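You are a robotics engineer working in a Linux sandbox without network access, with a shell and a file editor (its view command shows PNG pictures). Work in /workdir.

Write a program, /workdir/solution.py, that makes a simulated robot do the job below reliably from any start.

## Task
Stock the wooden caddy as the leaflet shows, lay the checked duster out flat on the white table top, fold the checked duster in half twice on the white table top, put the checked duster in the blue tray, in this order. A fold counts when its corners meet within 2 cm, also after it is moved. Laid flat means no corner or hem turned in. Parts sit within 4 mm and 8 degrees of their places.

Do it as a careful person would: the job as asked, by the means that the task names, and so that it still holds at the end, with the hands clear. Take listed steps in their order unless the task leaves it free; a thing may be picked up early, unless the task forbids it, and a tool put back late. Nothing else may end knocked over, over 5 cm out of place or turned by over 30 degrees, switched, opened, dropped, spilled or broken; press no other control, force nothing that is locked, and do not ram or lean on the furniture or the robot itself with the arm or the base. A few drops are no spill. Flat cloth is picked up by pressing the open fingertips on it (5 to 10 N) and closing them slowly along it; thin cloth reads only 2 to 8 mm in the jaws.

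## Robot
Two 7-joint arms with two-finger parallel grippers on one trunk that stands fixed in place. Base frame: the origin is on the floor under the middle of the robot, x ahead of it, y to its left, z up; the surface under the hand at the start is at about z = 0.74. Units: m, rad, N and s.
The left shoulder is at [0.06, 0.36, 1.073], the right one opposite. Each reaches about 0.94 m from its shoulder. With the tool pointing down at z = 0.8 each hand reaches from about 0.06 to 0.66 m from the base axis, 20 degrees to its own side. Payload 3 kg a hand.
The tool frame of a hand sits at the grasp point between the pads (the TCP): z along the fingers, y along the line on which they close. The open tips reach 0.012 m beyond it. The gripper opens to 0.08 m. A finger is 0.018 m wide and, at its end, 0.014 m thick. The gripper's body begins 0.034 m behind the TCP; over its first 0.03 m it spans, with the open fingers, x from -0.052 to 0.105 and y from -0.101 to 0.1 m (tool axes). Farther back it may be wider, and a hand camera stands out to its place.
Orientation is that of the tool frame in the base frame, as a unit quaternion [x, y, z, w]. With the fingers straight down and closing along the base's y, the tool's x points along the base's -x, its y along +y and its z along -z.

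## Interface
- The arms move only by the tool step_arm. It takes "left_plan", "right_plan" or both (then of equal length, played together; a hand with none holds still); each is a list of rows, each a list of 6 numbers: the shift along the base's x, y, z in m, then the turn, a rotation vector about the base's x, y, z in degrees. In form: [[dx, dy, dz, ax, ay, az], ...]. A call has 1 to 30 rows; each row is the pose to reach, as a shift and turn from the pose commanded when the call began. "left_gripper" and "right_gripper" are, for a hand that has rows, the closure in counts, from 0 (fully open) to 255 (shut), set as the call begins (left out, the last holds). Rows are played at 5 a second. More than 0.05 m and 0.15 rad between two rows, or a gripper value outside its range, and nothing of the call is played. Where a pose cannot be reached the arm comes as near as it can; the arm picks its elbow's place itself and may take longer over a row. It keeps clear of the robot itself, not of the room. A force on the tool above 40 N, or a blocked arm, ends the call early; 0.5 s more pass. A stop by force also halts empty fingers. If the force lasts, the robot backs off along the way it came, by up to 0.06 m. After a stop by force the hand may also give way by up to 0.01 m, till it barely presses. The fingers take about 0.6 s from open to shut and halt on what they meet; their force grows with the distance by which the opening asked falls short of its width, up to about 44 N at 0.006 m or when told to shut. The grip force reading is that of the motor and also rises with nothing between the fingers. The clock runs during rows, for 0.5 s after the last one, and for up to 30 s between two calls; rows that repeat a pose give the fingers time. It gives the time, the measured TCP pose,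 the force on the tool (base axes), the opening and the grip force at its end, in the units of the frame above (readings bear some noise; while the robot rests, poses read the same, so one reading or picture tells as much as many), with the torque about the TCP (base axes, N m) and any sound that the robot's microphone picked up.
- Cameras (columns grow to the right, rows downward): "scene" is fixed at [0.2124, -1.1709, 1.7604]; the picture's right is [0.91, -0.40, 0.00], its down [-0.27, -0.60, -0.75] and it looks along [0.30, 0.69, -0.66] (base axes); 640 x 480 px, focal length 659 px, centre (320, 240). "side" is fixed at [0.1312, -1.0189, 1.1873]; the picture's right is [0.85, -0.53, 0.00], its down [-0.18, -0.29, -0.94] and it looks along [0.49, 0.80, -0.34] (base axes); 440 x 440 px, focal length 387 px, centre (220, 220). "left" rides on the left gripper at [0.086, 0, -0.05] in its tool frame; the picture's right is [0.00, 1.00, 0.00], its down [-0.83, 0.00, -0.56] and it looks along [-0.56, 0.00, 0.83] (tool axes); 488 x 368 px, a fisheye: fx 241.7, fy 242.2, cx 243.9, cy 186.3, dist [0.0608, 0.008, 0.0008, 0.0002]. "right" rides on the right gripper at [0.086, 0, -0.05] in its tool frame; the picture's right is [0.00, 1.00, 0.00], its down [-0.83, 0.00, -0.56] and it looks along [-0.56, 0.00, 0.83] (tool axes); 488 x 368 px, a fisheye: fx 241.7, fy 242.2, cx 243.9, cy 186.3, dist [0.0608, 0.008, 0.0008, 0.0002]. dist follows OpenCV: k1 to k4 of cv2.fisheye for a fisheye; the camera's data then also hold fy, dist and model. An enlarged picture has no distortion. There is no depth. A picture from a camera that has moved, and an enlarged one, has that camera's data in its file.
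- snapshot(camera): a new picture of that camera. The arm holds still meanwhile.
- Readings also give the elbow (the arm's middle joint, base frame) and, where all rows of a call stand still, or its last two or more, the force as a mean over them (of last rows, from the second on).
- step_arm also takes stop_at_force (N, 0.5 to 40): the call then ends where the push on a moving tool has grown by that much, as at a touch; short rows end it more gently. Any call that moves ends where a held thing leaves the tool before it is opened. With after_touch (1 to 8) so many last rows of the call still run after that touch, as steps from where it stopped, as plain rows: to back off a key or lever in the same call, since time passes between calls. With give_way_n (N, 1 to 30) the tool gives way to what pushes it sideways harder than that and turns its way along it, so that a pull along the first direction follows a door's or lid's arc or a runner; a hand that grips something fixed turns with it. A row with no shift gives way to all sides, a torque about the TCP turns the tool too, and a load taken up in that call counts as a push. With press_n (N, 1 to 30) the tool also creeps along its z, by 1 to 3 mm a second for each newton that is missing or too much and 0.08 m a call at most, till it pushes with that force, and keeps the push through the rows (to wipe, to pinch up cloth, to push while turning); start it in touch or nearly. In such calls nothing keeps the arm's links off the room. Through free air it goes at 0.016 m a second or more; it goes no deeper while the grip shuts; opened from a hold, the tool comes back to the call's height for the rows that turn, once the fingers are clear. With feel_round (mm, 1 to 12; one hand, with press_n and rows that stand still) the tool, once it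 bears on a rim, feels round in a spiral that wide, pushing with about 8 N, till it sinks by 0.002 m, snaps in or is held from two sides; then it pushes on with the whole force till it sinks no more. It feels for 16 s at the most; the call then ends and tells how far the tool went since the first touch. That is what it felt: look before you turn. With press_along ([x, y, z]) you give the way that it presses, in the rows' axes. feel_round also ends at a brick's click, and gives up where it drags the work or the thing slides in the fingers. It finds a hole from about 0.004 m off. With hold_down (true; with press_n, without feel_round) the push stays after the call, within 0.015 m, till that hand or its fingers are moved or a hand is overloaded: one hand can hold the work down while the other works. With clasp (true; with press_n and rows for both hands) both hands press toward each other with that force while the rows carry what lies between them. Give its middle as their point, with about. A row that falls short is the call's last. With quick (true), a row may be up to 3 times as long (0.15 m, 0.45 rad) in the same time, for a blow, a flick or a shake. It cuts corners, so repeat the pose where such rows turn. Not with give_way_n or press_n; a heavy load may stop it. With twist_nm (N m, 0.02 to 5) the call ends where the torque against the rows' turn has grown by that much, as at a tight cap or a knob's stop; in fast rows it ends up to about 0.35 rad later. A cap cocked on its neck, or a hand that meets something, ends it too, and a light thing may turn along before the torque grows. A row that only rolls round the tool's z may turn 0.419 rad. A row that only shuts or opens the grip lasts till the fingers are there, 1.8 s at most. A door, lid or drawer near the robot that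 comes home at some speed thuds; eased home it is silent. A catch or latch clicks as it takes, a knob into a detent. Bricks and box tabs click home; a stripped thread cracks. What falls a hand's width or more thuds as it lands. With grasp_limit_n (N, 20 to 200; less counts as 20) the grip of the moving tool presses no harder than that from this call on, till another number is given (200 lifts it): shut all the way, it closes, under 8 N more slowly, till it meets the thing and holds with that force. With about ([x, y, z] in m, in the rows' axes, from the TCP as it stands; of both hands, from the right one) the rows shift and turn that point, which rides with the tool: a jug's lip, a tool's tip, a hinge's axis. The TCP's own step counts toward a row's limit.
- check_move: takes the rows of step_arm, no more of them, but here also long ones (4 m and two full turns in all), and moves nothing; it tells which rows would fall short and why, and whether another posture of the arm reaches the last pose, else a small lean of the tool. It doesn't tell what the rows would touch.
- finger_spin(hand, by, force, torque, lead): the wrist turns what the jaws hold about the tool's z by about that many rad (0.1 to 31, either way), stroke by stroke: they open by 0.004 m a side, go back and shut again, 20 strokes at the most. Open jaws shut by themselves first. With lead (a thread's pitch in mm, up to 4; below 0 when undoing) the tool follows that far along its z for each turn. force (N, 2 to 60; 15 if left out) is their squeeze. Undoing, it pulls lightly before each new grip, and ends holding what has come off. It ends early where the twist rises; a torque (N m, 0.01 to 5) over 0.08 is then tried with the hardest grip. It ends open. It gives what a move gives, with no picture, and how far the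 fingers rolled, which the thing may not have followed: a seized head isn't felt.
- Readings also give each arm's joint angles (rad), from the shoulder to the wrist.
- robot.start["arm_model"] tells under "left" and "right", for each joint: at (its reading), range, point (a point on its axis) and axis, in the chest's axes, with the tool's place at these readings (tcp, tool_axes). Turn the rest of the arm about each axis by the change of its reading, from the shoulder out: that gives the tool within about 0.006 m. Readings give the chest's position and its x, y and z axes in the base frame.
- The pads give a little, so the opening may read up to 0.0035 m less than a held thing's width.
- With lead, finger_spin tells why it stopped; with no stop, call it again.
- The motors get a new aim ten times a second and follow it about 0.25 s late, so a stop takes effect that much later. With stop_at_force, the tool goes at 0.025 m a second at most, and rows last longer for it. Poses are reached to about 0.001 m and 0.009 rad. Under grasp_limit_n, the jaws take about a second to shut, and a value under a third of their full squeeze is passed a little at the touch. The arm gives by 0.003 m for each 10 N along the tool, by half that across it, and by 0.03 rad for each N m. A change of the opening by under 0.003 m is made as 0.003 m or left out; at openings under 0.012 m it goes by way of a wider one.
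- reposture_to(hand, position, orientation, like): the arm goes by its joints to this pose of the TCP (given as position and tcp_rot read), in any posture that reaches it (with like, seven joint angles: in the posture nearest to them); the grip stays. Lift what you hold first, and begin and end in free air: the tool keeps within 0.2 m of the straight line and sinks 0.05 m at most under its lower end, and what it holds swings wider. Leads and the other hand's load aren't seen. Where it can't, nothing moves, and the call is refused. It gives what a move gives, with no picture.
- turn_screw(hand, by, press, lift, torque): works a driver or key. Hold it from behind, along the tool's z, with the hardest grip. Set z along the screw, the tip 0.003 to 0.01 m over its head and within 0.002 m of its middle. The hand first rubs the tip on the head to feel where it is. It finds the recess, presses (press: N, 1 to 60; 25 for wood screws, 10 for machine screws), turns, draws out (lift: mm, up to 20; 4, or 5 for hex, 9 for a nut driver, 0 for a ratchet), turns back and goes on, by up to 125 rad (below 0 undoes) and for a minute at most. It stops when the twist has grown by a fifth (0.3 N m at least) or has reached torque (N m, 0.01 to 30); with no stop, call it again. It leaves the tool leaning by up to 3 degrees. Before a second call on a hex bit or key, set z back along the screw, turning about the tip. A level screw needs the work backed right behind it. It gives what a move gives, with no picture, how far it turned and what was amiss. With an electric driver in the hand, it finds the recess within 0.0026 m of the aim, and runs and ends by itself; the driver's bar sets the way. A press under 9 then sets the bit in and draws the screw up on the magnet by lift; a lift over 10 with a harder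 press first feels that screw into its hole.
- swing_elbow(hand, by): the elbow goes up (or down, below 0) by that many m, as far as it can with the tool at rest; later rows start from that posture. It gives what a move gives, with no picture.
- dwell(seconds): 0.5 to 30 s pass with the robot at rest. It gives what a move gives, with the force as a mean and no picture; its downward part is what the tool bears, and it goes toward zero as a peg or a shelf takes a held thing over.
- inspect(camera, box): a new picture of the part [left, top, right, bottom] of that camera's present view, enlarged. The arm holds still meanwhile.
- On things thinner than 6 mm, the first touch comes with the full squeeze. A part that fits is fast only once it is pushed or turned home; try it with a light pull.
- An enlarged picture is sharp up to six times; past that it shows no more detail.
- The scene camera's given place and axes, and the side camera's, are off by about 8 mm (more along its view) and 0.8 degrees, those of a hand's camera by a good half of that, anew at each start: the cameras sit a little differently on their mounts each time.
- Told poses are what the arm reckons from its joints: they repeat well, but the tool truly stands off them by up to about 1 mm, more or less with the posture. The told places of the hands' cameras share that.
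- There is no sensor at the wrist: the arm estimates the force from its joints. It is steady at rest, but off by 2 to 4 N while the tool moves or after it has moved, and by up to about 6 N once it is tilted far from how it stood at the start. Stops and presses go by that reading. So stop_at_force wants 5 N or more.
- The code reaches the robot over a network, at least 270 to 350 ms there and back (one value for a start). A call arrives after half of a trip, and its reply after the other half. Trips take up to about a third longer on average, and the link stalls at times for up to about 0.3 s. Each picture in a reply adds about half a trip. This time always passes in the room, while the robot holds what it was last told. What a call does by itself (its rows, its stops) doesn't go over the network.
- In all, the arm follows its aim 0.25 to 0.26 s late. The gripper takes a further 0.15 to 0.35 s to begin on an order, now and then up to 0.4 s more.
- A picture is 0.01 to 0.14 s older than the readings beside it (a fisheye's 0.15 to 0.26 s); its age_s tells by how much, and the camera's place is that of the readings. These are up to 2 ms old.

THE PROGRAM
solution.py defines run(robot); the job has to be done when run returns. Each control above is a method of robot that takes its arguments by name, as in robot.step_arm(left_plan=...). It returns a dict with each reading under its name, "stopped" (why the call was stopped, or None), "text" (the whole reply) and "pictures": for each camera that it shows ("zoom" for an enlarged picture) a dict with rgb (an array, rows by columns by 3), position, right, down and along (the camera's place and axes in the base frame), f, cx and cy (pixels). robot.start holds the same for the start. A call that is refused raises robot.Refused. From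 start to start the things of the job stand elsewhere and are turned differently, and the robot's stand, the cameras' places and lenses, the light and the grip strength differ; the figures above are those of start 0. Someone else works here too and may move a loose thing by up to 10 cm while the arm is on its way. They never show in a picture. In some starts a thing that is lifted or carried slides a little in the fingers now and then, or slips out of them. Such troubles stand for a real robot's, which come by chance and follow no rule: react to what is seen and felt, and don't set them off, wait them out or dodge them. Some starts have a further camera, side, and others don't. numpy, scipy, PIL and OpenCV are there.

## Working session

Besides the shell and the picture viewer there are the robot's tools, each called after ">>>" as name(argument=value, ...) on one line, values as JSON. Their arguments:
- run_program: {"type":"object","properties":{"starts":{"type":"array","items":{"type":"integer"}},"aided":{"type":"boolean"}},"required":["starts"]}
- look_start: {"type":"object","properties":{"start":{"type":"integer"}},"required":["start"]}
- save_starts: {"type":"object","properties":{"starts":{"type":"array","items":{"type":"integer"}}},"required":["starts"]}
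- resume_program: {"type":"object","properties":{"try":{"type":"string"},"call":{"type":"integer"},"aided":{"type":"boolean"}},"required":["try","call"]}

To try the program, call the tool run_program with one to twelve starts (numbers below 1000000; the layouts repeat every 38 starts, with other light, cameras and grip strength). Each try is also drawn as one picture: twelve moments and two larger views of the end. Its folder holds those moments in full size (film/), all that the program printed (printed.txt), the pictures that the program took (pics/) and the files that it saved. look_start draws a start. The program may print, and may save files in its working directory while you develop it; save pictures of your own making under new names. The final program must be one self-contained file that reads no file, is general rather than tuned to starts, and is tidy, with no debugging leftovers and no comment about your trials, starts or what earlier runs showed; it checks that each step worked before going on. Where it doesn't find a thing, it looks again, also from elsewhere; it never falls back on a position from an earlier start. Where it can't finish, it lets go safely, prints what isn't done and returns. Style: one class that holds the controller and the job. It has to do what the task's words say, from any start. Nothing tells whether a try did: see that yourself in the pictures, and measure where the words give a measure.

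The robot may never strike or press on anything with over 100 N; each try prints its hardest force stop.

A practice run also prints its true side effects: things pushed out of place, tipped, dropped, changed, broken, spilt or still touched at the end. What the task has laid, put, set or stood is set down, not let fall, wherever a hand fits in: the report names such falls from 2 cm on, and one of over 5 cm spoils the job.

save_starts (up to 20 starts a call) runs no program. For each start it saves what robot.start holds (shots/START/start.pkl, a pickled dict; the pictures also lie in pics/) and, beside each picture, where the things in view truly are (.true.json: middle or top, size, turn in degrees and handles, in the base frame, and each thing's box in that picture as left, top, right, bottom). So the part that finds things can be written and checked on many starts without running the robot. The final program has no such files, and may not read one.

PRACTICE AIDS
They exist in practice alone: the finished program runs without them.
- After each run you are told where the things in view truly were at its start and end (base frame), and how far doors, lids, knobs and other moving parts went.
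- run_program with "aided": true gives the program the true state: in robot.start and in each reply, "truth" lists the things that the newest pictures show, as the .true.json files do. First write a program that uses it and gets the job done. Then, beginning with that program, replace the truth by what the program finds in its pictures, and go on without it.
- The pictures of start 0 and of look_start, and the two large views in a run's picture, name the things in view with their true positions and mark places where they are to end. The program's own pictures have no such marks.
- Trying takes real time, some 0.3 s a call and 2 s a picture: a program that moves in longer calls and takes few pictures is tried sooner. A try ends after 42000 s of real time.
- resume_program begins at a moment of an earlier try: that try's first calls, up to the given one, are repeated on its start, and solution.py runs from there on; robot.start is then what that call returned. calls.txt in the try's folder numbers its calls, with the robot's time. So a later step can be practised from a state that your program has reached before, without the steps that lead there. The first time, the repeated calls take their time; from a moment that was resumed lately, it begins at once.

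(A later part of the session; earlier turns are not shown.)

```bash
cd /workdir && cat src/c_control.py
```

```text
class Job:
    """The controller of the two arms, and the job that it does.

    A step that cannot go on raises RuntimeError; its caller tries again or gives up.
    """

    def __init__(self, robot):
        self.robot = robot
        self.readings = dict(robot.start)
        self.arms = {hand: self.arm_model(hand) for hand in HANDS}
        self.aim = {hand: self.pose(hand) for hand in HANDS}
        self.mount = {hand: np.eye(4) for hand in HANDS}
        self.rest, self.gains, self.saved = {}, {}, {}
        self.table = self.tray = self.leaflet = self.caddy = self.duster = self.duster_view = None
        self.loose, self.seated, self.heap, self.blocked = [], [], [], []
        self.folded = False
        self.dice = np.random.default_rng(0)
        self.load = {hand: np.empty((0, 4)) for hand in HANDS}

    # ------------------------------------------------------------ readings and moves

    def pose(self, hand):
        """The measured pose of a hand."""
        return rigid(Rotation.from_quat(self.readings[hand + "_tcp_rot"]).as_matrix(),
                     self.readings[hand + "_position"])

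    def joints(self, hand):
        """The measured joint angles of an arm."""
        return np.array(self.readings[hand + "_joint angles"], float)

    def opening(self, hand):
        """The measured gap between a hand's pads."""
        return float(self.readings[hand + "_gripper_width"])

    def order(self, control, **arguments):
        """Call one of the robot's controls and keep its readings."""
        try:
            reply = getattr(self.robot, control)(**arguments)
        except self.robot.Refused as refusal:
            raise RuntimeError(f"{control} was refused: {refusal}") from refusal
        self.readings.update(reply)
        return reply

    def move(self, paths, step=0.04, settle=0, opening=None, exact=True, **options):
        """Take hands along straight lines through their waypoints, in step.

        Returns whether a touch ended the move. Without options that ask for
        touch, a stop raises RuntimeError, and so does a missed goal of an exact move.
        """
        rows = subdivide({hand: np.array([[self.aim[hand], *path, *path[-1:] * settle]])
                          for hand, path in paths.items()}, step, 0.14)
        for first in range(1, next(iter(rows.values())).shape[1], 30):
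            arguments = dict(options)
            for hand in paths:
                poses, start = rows[hand][0, first:first + 30], self.aim[hand]
                arguments[hand + "_plan"] = np.hstack([poses[:, :3, 3] - start[:3, 3],
                                                       np.degrees(turn_between(start, poses))]).tolist()
                if opening is not None:
                    arguments[hand + "_gripper"] = int(round(255 * (1 - opening / FULL_OPEN)))
            reply = self.order("step_arm", **arguments)
            short = "out of reach" in reply["text"]
            for hand in paths:
                strayed = reply["stopped"] or short or "press_n" in options
                self.aim[hand] = self.pose(hand) if strayed else rows[hand][0, first:first + 30][-1]
            if (short and exact) or (reply["stopped"] and not {"stop_at_force", "press_n"} & set(options)):
                raise RuntimeError(reply["stopped"] or "a pose was out of reach")
            if reply["stopped"]:
                return True
        return False

    def set_jaws(self, hands, opening, **options):
        """Open or shut the jaws of hands that stay where they are. Returns whether a touch cut that short."""
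        return self.move({hand: [self.aim[hand]] for hand in hands}, opening=opening, **options)

    def route(self, hand, postures, goal):
        """The room on, and the stations of, an arm's best way to the joint angles goal from the arms' postures."""
        start, other = postures[hand], postures[OTHER[hand]]
        if np.abs(goal - start).max() < 0.02:
            return 1.0, []
        ends = np.array([start, goal])
        routes = [[]]
        for rise in (0.07, 0.16):
            raised = np.array([shifted(pose, rise) for pose in self.flange(hand, ends)])
            above = self.solve(hand, ends, raised, 8)[0]
            routes += [[above[0]], [above[1]], [above[0], above[1]]]
        if hand in self.rest:
            routes += [[self.rest[hand]], [above[0], self.rest[hand], above[1]]]
        rooms = [self.route_room(hand, [start, *route, goal], other) for route in routes]
        chosen = next(route for route, room in zip(routes, rooms) if room >= min(0.025, max(rooms) - 0.002))
        return max(rooms) - min(0.002, self.route_room(hand, [start, start], other) - 0.002), [*chosen, goal]

    def stations(self, orders):
        """The way through free air by the first roomy one of orders, all lists of (hand, joint angles), or None."""
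        best, most = None, 0.0
        for order in orders:
            postures, stations, least = {hand: self.joints(hand) for hand in HANDS}, [], 1.0
            for hand, goal in order:
                room, route = self.route(hand, postures, goal)
                postures[hand], least = goal, min(least, room)
                stations += [(hand, posture) for posture in route]
            if least >= most:
                best, most = stations, least + 0.003
            if most > 0.02:
                break
        return best

    def travel(self, *orders):
        """Take the arms through free air by one of orders. Where they are hemmed in, they draw back first."""
        for _ in range(3):
            stations = self.stations(orders)
            if stations is not None:
                try:
                    for hand, posture in stations:
                        self.reposture(hand, posture)
                    return
                except RuntimeError as trouble:
                    if not isinstance(trouble.__cause__, self.robot.Refused):
                        raise
            self.draw_back()
        raise RuntimeError("the arms have no free way")

    def draw_back(self):
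        """Raise the hands over the things on the table and take them a little toward where they wait."""
        paths = {}
        for hand, posture in self.rest.items():
            way, up = (self.flange(hand, posture[None])[0] - self.aim[hand])[:2, 3], max(CARRY_Z - self.aim[hand][2, 3], 0)
            paths[hand] = [shifted(self.aim[hand], up), shifted(self.aim[hand], up + 0.02, min(length(way), 0.08) * unit(way))]
        if paths:
            self.move(paths)

    def reposture(self, hand, posture):
        """Turn an arm's joints evenly to a posture, in two legs if the tool would swing wide."""
        joints = np.linspace(self.joints(hand), posture, 13)
        poses = self.flange(hand, joints)
        tips = poses[:, :3, 3]
        if (min(tips[[0, -1], 2]) - tips[:, 2].min() > 0.035
                or length(tips - np.linspace(tips[0], tips[-1], 13)).max() > 0.15):
            self.reposture(hand, joints[6])
        reply = self.order("reposture_to", hand=hand, position=tips[-1].tolist(), like=posture.tolist(),
                           orientation=Rotation.from_matrix(poses[-1, :3, :3]).as_quat().tolist())
        self.aim[hand] = self.pose(hand) if reply["stopped"] else poses[-1]
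        if reply["stopped"]:
            raise RuntimeError(reply["stopped"])

    def park(self, hand):
        """Draw an arm back to its own side, clear of the work."""
        if hand not in self.rest:
            shoulder, side = self.arms[hand]["points"][0, :2], SIDE[hand]
            choices = [(abs(swing - 0.6) + 4 * reach,
                        [tool_pose(at_height(shoulder + reach * heading(side * swing), TABLE_Z + 0.3), side * swing)])
                       for swing in np.arange(-0.6, 0.9, 0.15) for reach in (0.33, 0.39)]
            found = self.plan({hand: choices}, margin=0.04)
            if found is None:
                raise RuntimeError(f"the {hand} arm has no place to wait")
            self.rest[hand] = found[hand]["posture"]
        self.travel([(hand, self.rest[hand])])

    # ------------------------------------------------------------ arm model and planning

    def arm_model(self, hand):
        """The joints of an arm in the base frame, and balls that fill its links."""
        told = self.robot.start["arm_model"][hand]
        chest = rigid(np.transpose(self.robot.start["chest axes"]), self.robot.start["chest position"])
        points, axes = transform(chest, told["point"]), unit(np.array(told["axis"]) @ chest[:3, :3].T)
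        tool = chest @ rigid(Rotation.from_matrix(np.transpose(told["tool_axes"])).as_matrix(), told["tcp"])
        upper = unit(points[2] - points[1])
        fore = axes[4] * np.sign(axes[4] @ (points[4] - points[3]))
        inward, fingers = -SIDE[hand] * axes[5], tool[:3, 2]
        hub = tool[:3, 3] + fingers * ((points[5] - tool[:3, 3]) @ fingers)
        balls = [(2, points[1] + along * upper, 0.06) for along in (0.12, 0.22)]
        balls += [(3, points[3] + across * axes[3], 0.057) for across in (-0.06, 0.0, 0.06)]
        balls += [(4, points[4] - back * fore + across * inward, radius) for back, across, radius in (
            (0.29, 0.0, 0.06), (0.22, 0.0, 0.06), (0.17, 0.045, 0.05), (0.12, 0.075, 0.038),
            (0.07, 0.085, 0.038), (0.0, 0.08, 0.052), (0.0, 0.04, 0.05), (0.0, -0.005, 0.05))]
        balls += [(5, hub + along * fingers, 0.047) for along in (-0.035, 0.0, 0.04, 0.075)]
        low, high = np.transpose(told["range"])
        return {"zero": np.array(told["at"]), "low": low + 0.04, "high": high - 0.04, "points": points, "axes": axes,
                "tool": tool, "links": np.array([ball[0] for ball in balls]),
                "balls": np.array([[*ball[1], ball[2]] for ball in balls])}

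    @staticmethod
    def gripper_balls(opening):
        """Balls (x, y, z, radius in the tool frame) that fill the gripper; the fingers come first."""
        fingers = [(0.0, side * (opening / 2 + out), z, radius)
                   for out, z, radius in ((0.007, 0.004, 0.0085), (0.008, -0.008, 0.009),
                                          (0.013, -0.02, 0.01), (0.016, -0.032, 0.012)) for side in (-1, 1)]
        body = [(0.0, y, -0.057, 0.023) for y in np.linspace(-0.081, 0.081, 9)]
        body += [(0.0, y, -0.09, 0.026) for y in np.linspace(-0.078, 0.078, 5)]
        fittings = [(-0.034, 0.0, -0.064, 0.024), (0.089, 0.0, -0.067, 0.021), (0.056, 0.0, -0.087, 0.014),
                    (-0.048, 0.048, -0.135, 0.026), (-0.048, -0.048, -0.135, 0.026)]
        return np.array(fingers + body + fittings)

    def link_frames(self, hand, joints):
        """How each link has moved from the model's posture, for rows of joint angles."""
        arm = self.arms[hand]
        turns = (joints - arm["zero"])[..., None] * arm["axes"]
        frames = np.zeros((len(joints), 7, 4, 4))
        frames[..., :3, :3] = Rotation.from_rotvec(turns.reshape(-1, 3)).as_matrix().reshape(-1, 7, 3, 3)
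        frames[..., :3, 3] = arm["points"] - np.einsum("nkij,kj->nki", frames[..., :3, :3], arm["points"])
        frames[..., 3, 3] = 1
        for k in range(1, 7):
            frames[:, k] = frames[:, k - 1] @ frames[:, k]
        return frames

    def flange(self, hand, joints):
        """The tool poses for rows of joint angles."""
        return self.link_frames(hand, joints)[:, 6] @ self.arms[hand]["tool"]

    def body(self, hand, joints, opening, laden=False):
        """Centres (per row of joint angles) and radii of the balls of gripper, arm and, if laden, what it holds."""
        arm, gripper = self.arms[hand], self.gripper_balls(opening)
        gripper = np.vstack([gripper, self.load[hand]]) if laden else gripper
        centres = np.vstack([transform(arm["tool"], gripper[:, :3]), arm["balls"][:, :3]])
        frames = self.link_frames(hand, joints)[:, np.r_[np.full(len(gripper), 6), arm["links"]], :3]
        return (np.einsum("nkij,kj->nki", frames[..., :3], centres) + frames[..., 3],
                np.r_[gripper[:, 3], arm["balls"][:, 3]])

    def solve(self, hand, joints, goals, rounds):
        """Move rows of joint angles by the least change toward poses; also tells which get there."""
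        arm = self.arms[hand]
        for remaining in range(rounds, -1, -1):
            frames = self.link_frames(hand, joints)
            tools = frames[:, 6] @ arm["tool"]
            error = np.hstack([goals[:, :3, 3] - tools[:, :3, 3], 0.3 * turn_between(tools, goals)])
            if remaining == 0 or np.abs(error).max() < 1e-5:
                break
            axes = np.einsum("nkij,kj->nki", frames[..., :3, :3], arm["axes"])
            points = np.einsum("nkij,kj->nki", frames[..., :3, :3], arm["points"]) + frames[..., :3, 3]
            rates = np.concatenate([np.cross(axes, tools[:, None, :3, 3] - points), 0.3 * axes], 2)
            normal = rates.transpose(0, 2, 1) @ rates + 1e-4 * np.eye(6)
            change = (rates @ np.linalg.solve(normal, error[..., None]))[..., 0]
            change /= np.maximum(np.abs(change).max(1, keepdims=True) / 0.5, 1)
            joints = np.clip(joints + change, arm["low"], arm["high"])
        wrist = frames[:, 4, :3, :3] @ arm["points"][4] + frames[:, 4, :3, 3]
        return joints, (length(error) < 0.001) & (length(wrist - arm["points"][0]) < 0.711)

    def obstacles(self, without=None):
        """All that the arms must keep off but the table top; without is a part to leave out."""
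        found = [block([*to_base(self.table, way * (TABLE_HALF + WALL_GAP + 2)), self.table[2]], (2, 2), 3.0)
                 for way in np.eye(2)]
        if self.leaflet is None:
            found.append(block([*to_base(self.table, [0.22, 0]), self.table[2]], (0.12, TABLE_HALF[1]),
                               TABLE_Z + LEAFLET_HEIGHT))
        for share in np.linspace(0, 1, 8, endpoint=False) if self.leaflet is not None else ():
            front = share * LEAFLET_SETBACK
            found.append(block([*to_base(self.leaflet, [(front + LEAFLET_DEPTH) / 2, 0]), self.leaflet[2]],
                               ((LEAFLET_DEPTH - front) / 2, LEAFLET_HALF_WIDTH),
                               TABLE_Z + (share + 0.125) * LEAFLET_HEIGHT))
        for way in np.vstack([np.eye(2), -np.eye(2)]) if self.tray is not None else ():
            found.append(block([*to_base(self.tray, way * (TRAY_HALF - 0.002)), self.tray[2]],
                               np.where(way, 0.002, TRAY_HALF), TABLE_Z + TRAY_HEIGHT))
        return found + self.caddy_obstacles(without)

    def room(self, centres, radii, obstacles):
        """How far rows of balls keep from obstacles, from the robot's stand and, the fingers apart, from the table."""
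        tops = gap([block(self.table, TABLE_HALF, TABLE_Z), block((0, 0, 0), STAND_HALF, TABLE_Z + 0.01)], centres) - radii
        columns = [block([*arm["points"][0, :2], 0], (0, 0), arm["points"][0, 2] - 0.1, COLUMN_RADIUS)
                   for arm in self.arms.values()]
        return np.minimum((gap([*obstacles, *columns], centres) - radii).min(-1), tops[..., 8:].min(-1))

    @staticmethod
    def room_between(first, second):
        """How far two arms, each given as centres and radii, keep apart beyond what the robot demands."""
        distance = length(first[0][..., :, None, :] - second[0][..., None, :, :])
        return (distance - first[1][:, None] - second[1]).min((-1, -2)) - 0.025

    def route_room(self, hand, postures, other):
        """The least room on an arm's way by the joints through postures, the other arm being in a posture."""
        joints = np.vstack([np.linspace(start, end, 24) for start, end in zip(postures, postures[1:])])
        centres, radii = body = self.body(hand, joints, self.opening(hand), laden=True)
        return min(self.room(*body, self.obstacles()).min(), (centres[..., 2] - radii).min() - TABLE_Z,
                   self.room_between(body, self.body(OTHER[hand], other[None], FULL_OPEN)).min())

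    def trace(self, hand, paths, elbows):
        """The joint angles along finely cut paths, and which of the paths the arm can follow."""
        side, first = SIDE[hand], paths[:, 0]
        toward = bearing(first[:, :2, 3] - 0.2 * first[:, :2, 2] - self.arms[hand]["points"][0, :2])
        roll = side * (bearing(first[:, :2, 1] - leftward(first[:, :2, 0])) - np.pi / 2 - toward)
        middle = (self.arms[hand]["low"][6] + self.arms[hand]["high"][6]) / 2
        joints = np.tile([0.0, 0.4, 0.0, 1.9, 0.0, 0.9, 0.0], (len(paths), 1))
        joints[:, 0], joints[:, 2] = -side * toward - 0.8 * elbows, elbows
        joints[:, 6] = middle + wrap(roll - middle)
        joints, able = self.solve(hand, joints, first, 14)
        course = np.repeat(joints[:, None], paths.shape[1], 1)
        for k in range(1, paths.shape[1]):
            live = np.flatnonzero(able)
            if len(live):
                course[live, k], able[live] = self.solve(hand, course[live, k - 1], paths[live, k], 3)
        return course, able

    def plan(self, choices, opening=FULL_OPEN, margin=0.01, obstacles=None, swings=(0.0, -0.7, 0.7)):
        """The cheapest of each hand's (cost, waypoints) choices that the arms can follow together.

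        Gives, per hand, the choice's index, path, cost and starting posture, or None.
        """
        obstacles = self.obstacles() if obstacles is None else obstacles
        fine = subdivide({hand: np.array([path for _, path in options]) for hand, options in choices.items()},
                         0.06, 0.35)
        ranked = {}
        for hand, options in choices.items():
            index, elbows = np.tile(np.arange(len(options)), len(swings)), np.repeat(swings, len(options))
            course, able = self.trace(hand, fine[hand][index], elbows)
            if not able.any():
                return None
            course, index, elbows = course[able], index[able], elbows[able]
            centres, radii = self.body(hand, course.reshape(-1, 7), opening)
            centres = centres.reshape(*course.shape[:2], -1, 3)
            room = self.room(centres, radii, obstacles).min(1)
            cost = (np.array([options[i][0] for i in index]) + 0.2 * np.abs(elbows)
                    + 40 * np.maximum(margin + 0.012 - room, 0) + 0.02 * length(course[:, 0] - self.joints(hand)))
            ranked[hand] = [{"index": index[i], "path": options[index[i]][1], "cost": cost[i],
                             "posture": course[i, 0], "body": (centres[i], radii)}
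                            for i in np.argsort(cost) if room[i] >= margin][:40]
        for picks in sorted(itertools.product(*ranked.values()), key=lambda ps: sum(p["cost"] for p in ps)):
            bodies = [pick["body"] for pick in picks]
            idle = OTHER[next(iter(choices))]
            if len(picks) == 1:
                bodies.append(self.body(idle, self.rest.get(idle, self.joints(idle))[None], FULL_OPEN))
            if self.room_between(*[(c[:1], r) for c, r in bodies]).min() > 0.005 \
                    and self.room_between(*bodies).min() > 0.005:
                return dict(zip(choices, picks))
        return None

    @staticmethod
    def cost_of(plan):
        """What a plan costs in all."""
        return sum(way["cost"] for way in plan.values())

    def cheapest(self, plans):
        """The cheapest of plans, of which some may be None."""
        best = min(filter(None, plans), key=self.cost_of, default=None)
        if best is None:
            raise RuntimeError("no hand can get there")
        return best

    def take_up(self, plan):
        """Bring the arms to the start of a plan; an arm that has no part in it waits aside."""
        for hand in HANDS:
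            if hand not in plan:
                self.park(hand)
        orders = list(itertools.permutations([(hand, way["posture"]) for hand, way in plan.items()]))
        self.travel(*orders, *([(order[-1][0], self.rest[order[-1][0]]), *order] for order in orders))
```

```bash
cd /workdir && cat src/j_fold.py | head -420
```

```text
    # ------------------------------------------------------------ folding

    @staticmethod
    def ridge_grip(left, right):
        """The hold and the grip of two hands that pinch up one ridge at two spots."""
        ahead = unit(leftward(right - left))
        return (np.array([*(left + right) / 2, bearing(ahead), PINCH_Z + 0.007]),
                {hand: np.array([0.0, SIDE[hand] * length(left - right) / 2, np.pi / 2]) for hand in HANDS})

    def see_edge(self, outline):
        """Correct the table's place by where the last view of the duster shows its near edge."""
        widths = to_local(self.table, self.duster)[1] + np.arange(-0.3, 0.3, 0.005)
        points = at_height(grid([-TABLE_HALF[0]], widths), 0.0)
        points = points[length(to_base(self.table, points[:, :2])[:, None] - outline).min(1) > 0.015]
        pose, share = fit_edges(self.duster_view, np.stack([points, points + [0, 0.001, 0]], 1),
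                                upright(at_height(self.table, TABLE_Z), self.table[2]), [0.01, 0, 0, 0, 0, 0.01], (9, 5, 3))
        print("  edge", to_local(self.table, pose[:2, 3])[0], bearing(pose[:2, 0]) - self.table[2], share)
        if share > 0.5:
            self.table = np.array([*pose[:2, 3], bearing(pose[:2, 0])])

    def see_sheet(self, half):
        """The duster's corners, anticlockwise from the far left one. It must be a neat sheet of these half sides."""
        outline = self.see_duster()
        self.see_edge(outline)
        corners = corners_of(outline, half)
        excess = length(corners - np.roll(corners, -1, 0)) - np.tile(2 * half, 2)
        print("  excess", excess * 1000)
        if np.abs(excess - 0.002).max() > 0.015:
            raise RuntimeError("its corners are not where they belong")
        return np.roll(corners, 2 * ((corners[0] - corners[1]) @ heading(self.table[2] - 0.7) < 0), 0)

    def plan_shove(self, start, goal, half):
        """Plan to press on a sheet and slide it from one place to another, on a bow that keeps it off other things.

        One hand turns the folded duster; a larger sheet takes both.
        """
        turn, (along, across) = wrap(goal[2] - start[2]), np.maximum(half - 0.05, 0.085)
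        shares = np.linspace(0, 1, 2 + int(abs(turn) / 0.2))[:, None]
        bows = grid([0.0, -0.06, -0.12], [0.0, -0.06, 0.06, -0.12, 0.12, -0.2], [0.0])[:, None]
        ways = (start + shares * [*(goal - start)[:2], turn]
                + to_base([0, 0, self.table[2]], bows + [half[1], 0, 0]) * np.sqrt(shares - shares ** 2))
        room = self.free_room(to_base(ways[:, 1:, None], along_sides(rectangle(half))), 1).min((1, 2))
        pairs = [[(back * along, side * across, np.pi / 2) for side in (1, -1)] for back in (-1, -0.6, -0.3, 0) if abs(turn) < 0.4]
        pairs += [[(share * along, 0, 0), (-other * along, 0, 0)] for share, other in grid([1, 0.6], [1, 0.6])]
        grips = [dict(zip(HANDS, np.array(pair[::way]))) for pair in pairs for way in (1, -1)]
        if half.max() < DUSTER_HALF[1]:
            grips = [{hand: np.array([0, 0, yaw])} for yaw in (0.0, 0.7, -0.7) for hand in HANDS]
        options = []
        for (rank, grip), (places, cost) in itertools.product(enumerate(grips), zip(ways, length(bows[:, 0]) - 8 * room.clip(None, 0.03))):
            tracks = tracks_of(grip, np.c_[places, np.full(len(places), PINCH_Z + 0.009)])
            stretch = max(length(track[:, :2] - self.arms[hand]["points"][0, :2]).max() for hand, track in tracks.items())
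            if len(grip) == 1 or (tracks["left"] - tracks["right"])[:, 1].mean() > 0:
                options.append((0.1 * rank + cost + 4 * max(stretch - 0.79, 0), tracks))
        plans = (self.plan_pinches(tracks, FULL_OPEN, pressed=range(len(shares)))
                 for _, tracks in sorted(options, key=lambda option: option[0]))
        return next(filter(None, plans), None)

    def shove(self, start, goal, half):
        """Slide a sheet of these half sides from one place to another."""
        self.slide(self.cheapest([self.plan_shove(start, goal, half)]), FULL_OPEN)
        self.duster = goal[:2]

    def hook_places(self, corners):
        """The places on the table's edge at which the two hands take the near side of a sheet."""
        return self.on_table([-TABLE_HALF[0]], to_local(self.table, corners[1:3])[:, 1] + [-HOOK_INSET, HOOK_INSET], [0.0])

    def plan_hook(self, corners, tracks, draw=0.0, rise=0.0):
        """Plan to hook up the near side of a sheet, higher by rise if it is thick, draw it out and follow tracks."""
        choices = {hand: [] for hand in HANDS}
        for hand, place in zip(HANDS, self.hook_places(corners)):
            for yaw, lean in grid([-np.pi / 2, np.pi / 2], [0.0, 0.2, -0.2, 0.4, -0.4]):
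                slant = HOOK_TILT * heading(place[2]) + lean * heading(place[2] + yaw)
                hook = [tool_pose(at_height(to_base(place, [depth, 0.0]), TABLE_Z + rise + up), place[2] + yaw, slant)
                        for depth, up in (*HOOK_TRACK, HOOK_TRACK[-1] - [draw, 0])]
                carry = [self.reaching(hand, row[[0, 1, 3]], row[2] + yaw, lean) for row in tracks[hand]]
                choices[hand].append((2 * abs(lean), hook + carry))
        return self.plan(choices, FULL_OPEN, 0.0, swings=(0.0, -0.5, 0.5, -1.0, 1.0, -1.4, 1.4))

    def plan_fold(self, corners, stagger=0.0):
        """Plan to hook up a sheet's near hem at the table's edge, carry it over and lay it on the far one.

        If the far hem is hard to reach, the hands first draw the sheet a way off the table.
        """
        along, aside = (to_local(self.table, corners[::3]) - to_local(self.table, corners[1:3])).mean(0)
        excess = length(corners[::3] - [self.arms[hand]["points"][0, :2] for hand in HANDS]).max() - FOLD_REACH
        for draw in dict.fromkeys(np.clip([excess, 1.0, 0.0], 0.0, 0.35 * along)):
            tracks = {}
            for hand, place, far in zip(HANDS, self.hook_places(corners), corners[::3]):
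                way = np.array([to_local(place, far)[0] - HOOK_DEPTH, aside + stagger])
                tracks[hand] = np.array([[*to_base(place, share * way + [more - draw, 0.0]), place[2], PINCH_Z + up] for share, more, up in (
                    (0, 0.04, 0.035), (0.5, 0.0, 0.5 * way[0] + 0.003), (1, -0.03, 0.04), (1, 0.0, 0.01), (1, 0.035, 0.011), (1, 0.035, HOVER))])
            plan = self.plan_hook(corners, tracks, draw)
            if plan:
                self.draw = draw
                return plan
        return None

    def fold_spot(self, half):
        """A place for a sheet of these half sides, its near hem just over the table's edge, at which the hands can fold it."""
        middle = max(to_local(self.table, self.work_spot(clear=0.36))[1], -0.15)
        for place in self.on_table([half[0] - OVERHANG - TABLE_HALF[0]], middle + np.array(sorted(np.arange(-0.18, 0.2, 0.03), key=abs)), [0.0]):
            corners = to_base(place, rectangle(half))
            if self.free_room(along_sides(corners), 1).min() > 0.02 and self.plan_fold(corners):
                return place
        raise RuntimeError("there is no place at which the hands can fold it")

    def line_up(self, half, goal):
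        """Slide the duster, a sheet of these half sides, till its near hem lies just over the table's edge. Gives its corners."""
        for attempt in range(6):
            corners = self.see_sheet(half)
            misses = to_local(goal, corners[1:3])[:, 0] + half[0]
            print("  overhangs", (OVERHANG - misses) * 1000)
            if np.abs(misses).max() < 0.002 + 0.0003 * attempt and length(corners.mean(0) - goal[:2]) < 0.015:
                return corners
            yaw = bearing(leftward(corners[2] - corners[1]))
            self.shove(to_base([*corners[1:3].mean(0), yaw], [half[0], 0.0, yaw]), goal, half)
        raise RuntimeError("it would not lie along the table's edge")

    def drift(self, corners, drawn):
        """The pose by which a sheet's far end has strayed, as the hands see it, from where a level shift would take it."""
        place = np.array([*corners[::3].mean(0), self.table[2]])
        spots = at_height(grid(np.arange(-0.09, 0.035, 0.006), np.arange(-0.19, 0.19, 0.006)), TABLE_Z + 0.004)
        before = np.clip(redness(sample(self.duster_view, to_base(place, spots))), 0, 0.6)
        layers = [(view, np.where(self.on_fittings(view), np.float32("nan"), np.clip(redness(view["image"]), 0, 0.6)))
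                  for view in map(self.look, HANDS)]

        def likeness(places, _):
            now = [sample(view, to_base(places[:, None], spots), layer) for view, layer in layers]
            return np.nansum((np.array(now) - 0.2) * (before - np.nanmean(before)), 0)

        place[:2] += drawn
        offsets = np.linspace(-0.04, 0.04, 11)
        found, marks = best_place(likeness, place + grid(offsets, offsets, np.linspace(-0.15, 0.15, 7)), 0.008, 0.0005, 0.16)
        print("  drift", to_local(place, found) * 1000, round(found[2] - place[2], 3), marks.mean() / np.nanvar(before))
        return upright(at_height(found, 0.0), found[2]) @ np.linalg.inv(upright(at_height(place, 0.0), place[2]))

    def hook(self, plan, thickness):
        """Lift a hem with the outer fingers and shut the jaws on it. Unless they then hold that much, it is laid back."""
        self.take_up(plan)
        self.note_fold("start", plan)
        self.follow(plan, 0, 2, 0.015, opening=FULL_OPEN)
        self.follow(plan, 2, 5, 0.004)
        for k, opening in enumerate(np.linspace(FULL_OPEN, 0.0, 5)[1:], 5):
            self.follow(plan, k, k + 1, 0.003, opening=opening, grasp_limit_n=200)
        self.note_fold("shut", plan)
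        if min(map(self.opening, HANDS)) > thickness:
            return True
        print("Trouble hook missed")
        self.set_jaws(plan, 0.03)
        self.nudge(dict.fromkeys(plan, -0.035 * heading(self.table[2])), exact=False)
        self.withdraw(plan)
        return False

    def fold(self, half, thickness, stagger=0.0):
        """Fold the duster, a sheet of these half sides and at least this thickness, across its length."""
        goal = self.fold_spot(half)
        for farther in (0.0, 0.002, 0.004):
            corners = self.line_up(half, to_base(goal, [-farther, 0.0, goal[2]]))
            plan = self.cheapest([self.plan_fold(corners, stagger)])
            if self.hook(plan, thickness):
                break
        else:
            raise RuntimeError("its hem could not be taken")
        self.folded = True
        self.follow(plan, 9, 10, 0.01)
        self.note_fold("drawn", plan)
        self.follow(plan, 10, 12, 0.012)
        drift = self.drift(corners, (plan["left"]["path"][9] - plan["left"]["path"][8])[:2, 3])
        for way in plan.values():
            way["path"] = list(drift @ way["path"])
        self.note_fold("apex", plan)
        self.follow(plan, 11, -2, 0.012, exact=False)
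        self.note_fold("over", plan)
        self.duster = np.mean([self.aim[hand][:2, 3] for hand in HANDS], 0) - 0.4 * half[0] * heading(goal[2])
        self.set_jaws(plan, 0.03)
        self.follow(plan, -2, -1, 0.01, exact=False)
        self.withdraw(plan)
        self.note_fold("end", plan)

    # ------------------------------------------------------------ the tray

    def plan_drag(self, goal):
        """Plan to take the tray by one of its walls and draw it to a place."""
        start, self.tray = self.tray, None
        rows = np.array([[*place, TABLE_Z + TRAY_HEIGHT - 0.008]
                         for place in (start, (*goal[:2], start[2] + wrap(2 * (goal[2] - start[2])) / 2))])
        plans = [self.plan_pinches(tracks_of({hand: np.array([*heading(way) * (TRAY_HALF - 0.002), way + np.pi / 2])},
                                             rows), 0.04, pressed=())
                 for hand in HANDS for way in np.arange(0, 4, 1 + within(start, TRAY_HALF, self.duster)) * np.pi / 2]
        self.tray = start
        return self.cheapest(plans)

    def see_tray(self):
        """Find the tray anew, from close by or, failing that, over the whole table."""
        view = self.look_at(self.tray, 0.36, slant=0.15)
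        if not (view is not None and self.find_tray([view]) or self.find_tray(self.survey())):
            raise RuntimeError("the tray was not found")

    def drag_tray(self, goal):
        """Draw the tray over the table to a place, and see that it stands there."""
        for _ in range(4):
            if length(self.tray[:2] - goal[:2]) < 0.015 and abs(wrap(2 * (self.tray[2] - goal[2]))) < 0.2:
                return
            plan = self.plan_drag(goal)
            self.take_up(plan)
            self.move({hand: [way["path"][0], shifted(way["path"][1], 0.03)] for hand, way in plan.items()}, opening=0.04)
            if not self.follow(plan, 1, 2, 0.005, stop_at_force=8):
                self.set_jaws(plan, 0.0, grasp_limit_n=200)
                self.follow(plan, 2, 3, 0.02)
                self.tray = goal
            self.let_go(plan, 0.04)
            self.see_tray()
        raise RuntimeError("the tray would not go to its place")

    def plan_stow(self, corners, tray):
        """Plan to hook up the folded duster by its last fold, carry it hanging and trail it out in a tray."""
        places, yaw = self.hook_places(corners), self.table[2]
        start, end = places.mean(0), [*tray[:2], yaw + wrap(2 * (tray[2] - yaw)) / 2]
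        rows = [[*to_base(place, [ahead, 0.0, place[2]]), PINCH_Z + up] for place, ahead, up in (
            (start, 0.03, 0.04), (start, 0.09, 0.12), (start, 0.11, 0.19), (end, 0.11, 0.19), (end, 0.11, 0.155),
            (end, 0.0, 0.045), (end, -0.055, 0.02), (end, -0.075, 0.02), (end, -0.075, HOVER))]
        grip = {hand: np.r_[to_local(start, place), 0.0] for hand, place in zip(HANDS, places)}
        now, self.tray = self.tray, tray
        plan = self.plan_hook(corners, tracks_of(grip, np.array(rows)), rise=STOW_RISE)
        self.tray = now
        return plan

    def stow_spots(self):
        """Places side by side for the folded duster and the tray, at which the hands can put the one in the other."""
        middle = to_local(self.table, self.work_spot(0.12, 0.28))[1]
        for along in middle + np.array(sorted(np.arange(-0.18, 0.2, 0.03), key=abs)):
            place = self.on_table([QUARTER_HALF[0] - STOW_OVER - TABLE_HALF[0]], [along], [0.0])[0]
            corners = to_base(place, rectangle(QUARTER_HALF))
            for tray in self.on_table([TRAY_HALF[0] + 0.01 - TABLE_HALF[0]], [along - 0.25], [0.0, -0.15]):
                if min(side_gap(thing, along_sides(corners)).min() for thing in self.caddy_obstacles(None)) > 0.02 and self.plan_stow(corners, tray):
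                    return place, tray
        raise RuntimeError("the hands cannot reach into the tray")

    def stow(self):
        """Draw the tray up beside the folded duster and put that in."""
        goal, tray = self.stow_spots()
        self.line_up(QUARTER_HALF, goal)
        self.drag_tray(tray)
        print("READY")
        for farther in (0.0, 0.002, 0.004):
            corners = self.line_up(QUARTER_HALF, to_base(goal, [-farther, 0.0, goal[2]]))
            plan = self.cheapest([self.plan_stow(corners, self.tray)])
            if self.hook(plan, DOUBLE):
                break
        else:
            raise RuntimeError("its hem could not be taken")
        self.follow(plan, 10, 13, 0.012)
        self.note_fold("hang", plan)
        self.follow(plan, 13, 14, 0.02, settle=5)
        self.check_hold(plan)
        self.follow(plan, 14, -2, 0.012)
        self.note_fold("over", plan)
        self.duster = self.tray[:2]
        self.set_jaws(plan, 0.06)
        self.follow(plan, -2, -1, 0.01)
        self.withdraw(plan)
        if not within(self.tray, TRAY_HALF + 0.005, self.see_sheet(QUARTER_HALF)).all():
            raise RuntimeError("it does not lie in the tray")
```

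```bash
cd /workdir && cat src/g_look.py src/h_cloth.py
```

```text
    # ------------------------------------------------------------ seeing the duster

    def on_fittings(self, view):
        """The pixels of a view that the stocked caddy and the leaflet take up."""
        return covered(view, [hull_of_block(block(self.caddy, BOARD_HALF, POST_Z))]) | self.on_leaflet(view)

    def duster_outline(self, views):
        """The duster's outline (anticlockwise, a point every 2 mm) in views, and whether the last shows it whole."""
        raster = level_grid(self.table, 0.8, 0.002, TABLE_Z + 0.002)
        layers = []
        for view in views:
            layer = sample(view, raster, np.where(self.on_fittings(view), np.float32("nan"), redness(view["image"])))
            layer[unit(view["frame"][:3, 3] - raster)[..., 2] < 0.55] = np.nan
            layers.append(layer - np.nanpercentile(layer[within(self.table, TABLE_HALF, raster) & (layer > -0.1)], 35))
        red = np.fmin.reduce(layers)
        checks = cv2.morphologyEx(np.uint8(red > 0.09), cv2.MORPH_OPEN, disc(1))
        border = largest_patch(checks, 12)
        if len(border[0]) < 130:
            return None, False
        return evenly(raster[border][:, :2], 0.002), not ndimage.maximum_filter(np.isnan(layers[-1]), 11)[border].any()

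    @staticmethod
    def sharpen(view, outline):
        """An outline drawn anew from an enlarged view, in which even the cream checks are warmer than the table."""
        raster = level_grid(outline.mean(0), 0.36, 0.0015, TABLE_Z + 0.002)
        red, green, blue = np.moveaxis(np.log(sample(view, raster, cv2.GaussianBlur(view["image"], (0, 0), 1.2)) + 8), -1, 0)
        inside = cv2.fillPoly(np.zeros(red.shape, np.uint8), [np.int32((outline - raster[0, 0, :2]) / 0.0015)], 1)
        near, tones = cv2.dilate(inside, disc(13)) > 0, np.nan_to_num(np.dstack([red - blue, -green]))
        tones -= np.median(tones[~near & (red > 4.4)], 0)
        bare = np.float32(~near & (np.abs(tones) < [0.08, 0.4]).all(-1))[..., None].repeat(2, -1)
        tones -= cv2.GaussianBlur(tones * bare, (0, 0), 12) / (cv2.GaussianBlur(bare, (0, 0), 12) + 1e-3)
        warmth, shade = np.moveaxis(tones, -1, 0)
        warm = warmth > np.maximum(0.3 * cv2.dilate(warmth, disc(3)), np.maximum(0.35 * shade, 0.035))
        cloth = cv2.morphologyEx(np.uint8(np.where(np.isnan(red), inside, near & warm)), cv2.MORPH_OPEN, disc(1))
        return evenly(raster[largest_patch(cloth, 8)][:, :2], 0.002)

    def see_duster(self):
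        """The duster's outline, seen from above where it last lay or, failing that, sought over the whole table."""
        views, outline = [], None
        for turn, beyond in ((0.0, 0.04), (0.0, 0.07), (-0.8, 0.04), (0.8, 0.0), (-1.4, 0.07)):
            yaw = self.table[2] + turn
            view = self.look_at(self.duster + beyond * heading(yaw), 0.47, slant=0.15 + 2 * beyond, yaw=yaw)
            views += [] if view is None else [view]
            outline, whole = self.duster_outline(views) if views else (None, False)
            if outline is None:
                outline, whole = self.duster_outline(self.survey(0.05 * turn))[0], False
            if outline is not None:
                self.duster = (outline.min(0) + outline.max(0)) / 2
            if whole:
                views = [self.enlarge(view, at_height(self.duster, TABLE_Z), length(outline - self.duster).max() + 0.02)]
                outline = self.sharpen(views[0], outline)
                break
        if outline is None:
            raise RuntimeError("the duster was not found")
        self.note_duster(views, outline)
        self.duster_view = views[-1]
        return outline

    # ------------------------------------------------------------ handling cloth

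    def free_room(self, points, overhang=0.0):
        """How far points lie from the things on the table and from its edge, which they may pass by overhang."""
        raster = level_grid(self.table, 0.85, 0.005, TABLE_Z)[..., :2]
        things = [block(self.tray, TRAY_HALF, TABLE_Z), *self.obstacles()]
        room = np.min([(TABLE_HALF + overhang - np.abs(to_local(self.table, raster))).min(-1),
                       *(side_gap(thing, raster) for thing in things)], 0)
        cells = np.moveaxis((points - raster[0, 0]) / 0.005, -1, 0)[::-1]
        return ndimage.map_coordinates(room, cells, order=1, cval=-1)

    def work_spot(self, left=0.0, clear=0.42):
        """The middle of the room for the duster: before the robot or to the left of that, but clear of the caddy."""
        along = min(to_local(self.table, [0.55, left])[1], to_local(self.table, self.caddy)[1] - clear)
        return to_base(self.table, [-0.18, along])

    def reaching(self, hand, position, yaw, lean):
        """A tool pose that leans toward yaw by lean, tilted outward or inward as far as the arm needs."""
        shoulder = self.arms[hand]["points"][0]
        for tilt in np.arange(0.0, 0.9, 0.06) * np.sign(length(position[:2] - shoulder[:2]) - 0.45):
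            pose = tool_pose(position, yaw, lean * heading(yaw) + tilt * unit(position[:2] - shoulder[:2]))
            hub, fingers = transform(pose, [0, 0, -0.207]) - shoulder, pose[:3, 2]
            if 0.23 < length(hub - 0.088 * unit(hub - fingers * (hub @ fingers))) < 0.695:
                break
        return pose

    def plan_pinches(self, tracks, opening, leaning=np.inf, pressed=(0,)):
        """Plan for hands to come down on the first place of their tracks, follow them and rise from the last.

        A track's rows are x, y, yaw and z; the jaws close across the yaw. A hand may lean in the first rows.
        In the pressed rows its fingertips are level, and its arm is stretched far enough to press gently.
        """
        choices = {}
        for hand, track in tracks.items():
            if pressed and length(track[0, :2] - self.arms[hand]["points"][0, :2]) < PRESS_REACH:
                return None
            choices[hand] = []
            for flip, lean in grid([0.0, np.pi], [0.0, 0.2, -0.2, 0.4, -0.4, 0.6]):
                path = [self.reaching(hand, row[[0, 1, 3]], row[2] + flip, lean * (k < leaning)) for k, row in enumerate(track)]
                path = [shifted(pose, 0.035 * abs(pose[2, 1])) for pose in path]
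                for k in pressed:
                    path[k] = tool_pose(track[k, [0, 1, 3]], track[k, 2] + flip, lean * heading(track[k, 2] + flip))
                choices[hand].append((2 * abs(lean) + 20 * abs(path[0][2, 1]),
                                      [shifted(path[0], HOVER), *path, shifted(path[-1], HOVER)]))
        return self.plan(choices, opening, 0.005)

    def follow(self, plan, first, last, step, **options):
        """Take the hands through a stretch of their planned paths."""
        return self.move({hand: way["path"][first:last] for hand, way in plan.items()}, step, **options)

    def nudge(self, shifts, step=0.01, **options):
        """Shift hands, each by its own level vector and, if a third number is given, upward."""
        return self.move({hand: [shifted(self.aim[hand], sum(shift[2:]), shift)] for hand, shift in shifts.items()},
                         step, **options)

    def bear_down(self, hands):
        """Feel gently for the cloth and press the fingertips on it. Returns whether all hands found it.

        Fingers that slide on the bare table jam, so those that meet it keep just off it.
        """
        bare = []
        for hand in hands:
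            self.nudge({hand: (0, 0, -0.012)}, 0.0015, stop_at_force=5)
            *slopes, height = np.abs(self.pose(hand)[2])
            bare += [hand] * int(height - np.dot(slopes, [0.009, self.opening(hand) / 2, 0.012]) < TABLE_Z + 0.0007)
        for _ in range(2):
            self.nudge({hand: (0, 0, 0.0008 if hand in bare else GIVE * (self.readings[hand + "_contact_force"][2] - PRESS))
                        for hand in hands}, settle=2)
        if bare: print("Trouble bare", bare)
        return not bare

    def ease_off(self, hands):
        """Take the push off the fingertips."""
        self.nudge(dict.fromkeys(hands, (0, 0, 0.009)), 0.02, settle=2)
        self.aim.update({hand: self.pose(hand) for hand in hands})

    def slide(self, plan, opening):
        """Press the fingertips on the duster and slide it slowly as planned, or as far as it goes easily."""
        self.come_down(plan, opening)
        if self.bear_down(plan):
            if self.move({hand: [shifted(pose, self.aim[hand][2, 3] - pose[2, 3]) for pose in way["path"][2:-1]]
                       for hand, way in plan.items()}, 0.005, stop_at_force=10): print("Trouble slide stopped")
        self.ease_off(plan)
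        self.withdraw(plan)

    def come_down(self, plan, opening):
        """Bring the open fingers down to the first place of a plan."""
        self.take_up(plan)
        self.move({hand: [way["path"][0], *(shifted(way["path"][1], up) for up in (0.014, 0.005, 0.0))]
                   for hand, way in plan.items()}, 0.025, opening=opening)

    def pinch(self, plan, opening):
        """Pinch up cloth where a plan comes down."""
        self.come_down(plan, opening)
        self.bear_down(plan)
        if self.set_jaws(plan, 0.0, grasp_limit_n=200, stop_at_force=30):
            self.set_jaws(plan, 0.0)
        self.ease_off(plan)
        self.check_hold(plan)

    def check_hold(self, hands):
        """Make sure that hands have cloth in their jaws."""
        if min(map(self.opening, hands)) < THINNEST:
            raise RuntimeError("it is not in the fingers")

    def withdraw(self, hands):
        """Raise hands off the cloth, and a little apart if they are two."""
        middle = np.mean([self.aim[hand][:2, 3] for hand in hands], 0)
        self.move({hand: [shifted(self.aim[hand], 0.7 * HOVER),
                          shifted(self.aim[hand], HOVER, 0.025 * unit(self.aim[hand][:2, 3] - middle))] for hand in hands}, 0.025, exact=False)

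    def let_go(self, hands, opening):
        """Open the jaws and rise."""
        self.set_jaws(hands, opening)
        self.move({hand: [shifted(self.aim[hand], HOVER)] for hand in hands}, 0.025, exact=False)

    def put_down(self):
        """After a mishap, bring what the hands still hold well over the table, lower it and let go."""
        hands = [hand for hand in HANDS if self.opening(hand) < 0.02 or self.aim[hand][2, 3] < CARRY_Z]
        if any(THINNEST < self.opening(hand) < 0.02 for hand in hands):
            spots = np.array([self.aim[hand][:3, 3] for hand in hands])
            inward = max(0.2 - TABLE_HALF[0] - to_local(self.table, spots)[:, 0].max(), 0) * heading(self.table[2])
            low = PINCH_Z + 0.03 if self.free_room(spots[:, :2] + inward, 0.2).min() > 0.1 else CARRY_Z
            sink = max(spots[:, 2].min() - low, -0.01)
            with suppress(RuntimeError):
                self.move({hand: [shifted(self.aim[hand], 0.01), *(shifted(self.aim[hand], up, inward) for up in (0.01, -sink))]
                           for hand in hands}, 0.025)
        for hand in hands:
            with suppress(RuntimeError):
                self.let_go([hand], TIP_SPAN)

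    def lay_track(self, hold, end, hang, kind, heights):
        """Rows of x, y, yaw and z along which cloth is lifted at hold and drawn out flat to end.

        Either its tail is set on the table, or all of it is lowered before the table and drawn "in" over the edge.
        heights tell how far it rises straight up, how high it is drawn along and how high that ends.
        """
        rise, low, last = heights
        if kind == "in":
            edge = to_local(self.table, end)[0] + TABLE_HALF[0]
            slope = [(edge + 0.05, hang + 0.015), (edge + 0.05, low + 0.02), (edge, low), (0.05, low)]
        else:
            slope = [(hang + DRAG, hang + 0.015), (0.6 * hang + 0.7 * DRAG, 0.7 * hang), (0.13, 0.11), (0.06, 0.05)]
        aloft = hold + (to_base(end, [-slope[0][0], 0.0, end[2]]) - hold) * [[0.0] * 3, [0.25, 0.25, 0.6], [0.6, 0.6, 1.0]]
        return np.array([*([*place, PINCH_Z + up + 0.015] for place, up in zip(aloft, (rise, (rise + 2 * hang) / 3, hang))),
                         *([*to_base(end, [-back, 0.0, end[2]]), PINCH_Z + up] for back, up in (*slope, (0.005, low), (0.0, last)))])

    def lay_ends(self, grip, hang, width, kind, goal):
        """The places to which a grip may draw cloth, and how ill each suits for room, reach and its goal.

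        It is drawn "in" over the table's edge, "out" till its leading hem has passed the edge, or just "on" the table.
        """
        depth, spares, yaws = {"in": (hang + EDGE_GAP, np.arange(-0.03, 0.14, 0.01), [0]),
                               "out": (-0.015, np.zeros(1), [180]),
                               "on": (0.04, np.arange(0.0, 0.5, 0.02), range(-180, 180, 10))}[kind]
        ends = self.on_table(depth + spares - TABLE_HALF[0], np.arange(-0.6, 0.6, 0.02), np.radians(yaws))
        cloth = grid(np.linspace(-hang - DRAG - 0.1 * (kind == "out"), 0.03, 8), np.linspace(-0.5, 0.5, 7) * width)
        room = self.free_room(to_base(ends[:, None], cloth), kind != "on").reshape(-1, 8, 7)
        costs = 2 * np.exp(-room[:, 1:].min((1, 2)) / 0.025) + 3 * length(to_base(ends, [-0.45 * hang, 0.0]) - goal)
        spares = to_local(self.table, ends)[:, 0] + TABLE_HALF[0] - depth
        costs += np.exp(-room.min((1, 2)) / 0.03) * (kind != "in") + np.maximum(5 * spares, -15 * spares) * (kind != "on")
        for (hand, pinch), (back, least, most) in itertools.product(grip.items(), (
                (0.0, 0.25, 0.815), (hang - INSET, 0.42, 0.9), (hang + DRAG, 0.25, 0.9))):
            arm = to_base(ends, pinch[:2] - [back, 0]) - self.arms[hand]["points"][0, :2]
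            costs += 30 * ((length(arm) - 0.7).clip(0) ** 2 + (least - length(arm)).clip(0) + (length(arm) > most))
            if len(grip) == 2:
                askew = wrap(ends[:, 2] + bearing(pinch[:2]) - bearing(arm))
                costs += 100 * (0.12 + 0.2 * back - SIDE[hand] * 2 * length(pinch[:2]) * askew).clip(0) ** 2
        return ends, costs

    def plan_lay(self, grips, hang, width, opening, heights, goal=None):
        """Plan to lift cloth and draw it out flat where there is most room. Gives the cost, the plan and its end.

        grips are the (hold, grip, kinds) to choose from: the hold (x, y, yaw, z) faces the way the cloth is to be
        drawn, the grip gives each hand's pinch (x, y, yaw) in its frame, and kinds tells what each kind of lay costs.
        """
        options = []
        for hold, grip, kinds in grips:
            start = self.plan_pinches(tracks_of(grip, hold[None]), opening)
            for kind in kinds if start else ():
                ends, costs = self.lay_ends(grip, hang, width, kind, self.work_spot() if goal is None else goal)
                facing = bearing(grip["left"][:2]) - np.pi / 2 if len(grip) == 2 else -hold[2]
                turns = wrap(ends[:, 2] + facing) - wrap(hold[2] + facing)
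                costs += kinds[kind] + 0.15 * np.abs(turns) + self.cost_of(start)
                for _ in range(6 if kind == "on" else 3):
                    best = costs.argmin()
                    end = np.r_[ends[best, :2], hold[2] + turns[best]]
                    tracks = tracks_of(grip, np.vstack([hold, self.lay_track(hold[:3], end, hang, kind, heights)]))
                    options += [(costs[best], end, tracks, np.inf, kind), (costs[best] + 2, end, tracks, 3, kind)]
                    costs[length(ends[:, :2] - ends[best, :2]) + 0.15 * np.abs(turns - turns[best]) < 0.055] = np.inf
        for cost, end, tracks, leaning, kind in sorted(options, key=lambda option: option[0])[:20]:
            plan = cost < 25 and self.plan_pinches(tracks, opening, leaning)
            if plan:
                print("  lay", round(cost, 2), *tracks, end, kind, leaning, round(self.cost_of(plan), 1))
                return cost, plan, end
        raise RuntimeError("the hands cannot lay it out")
```

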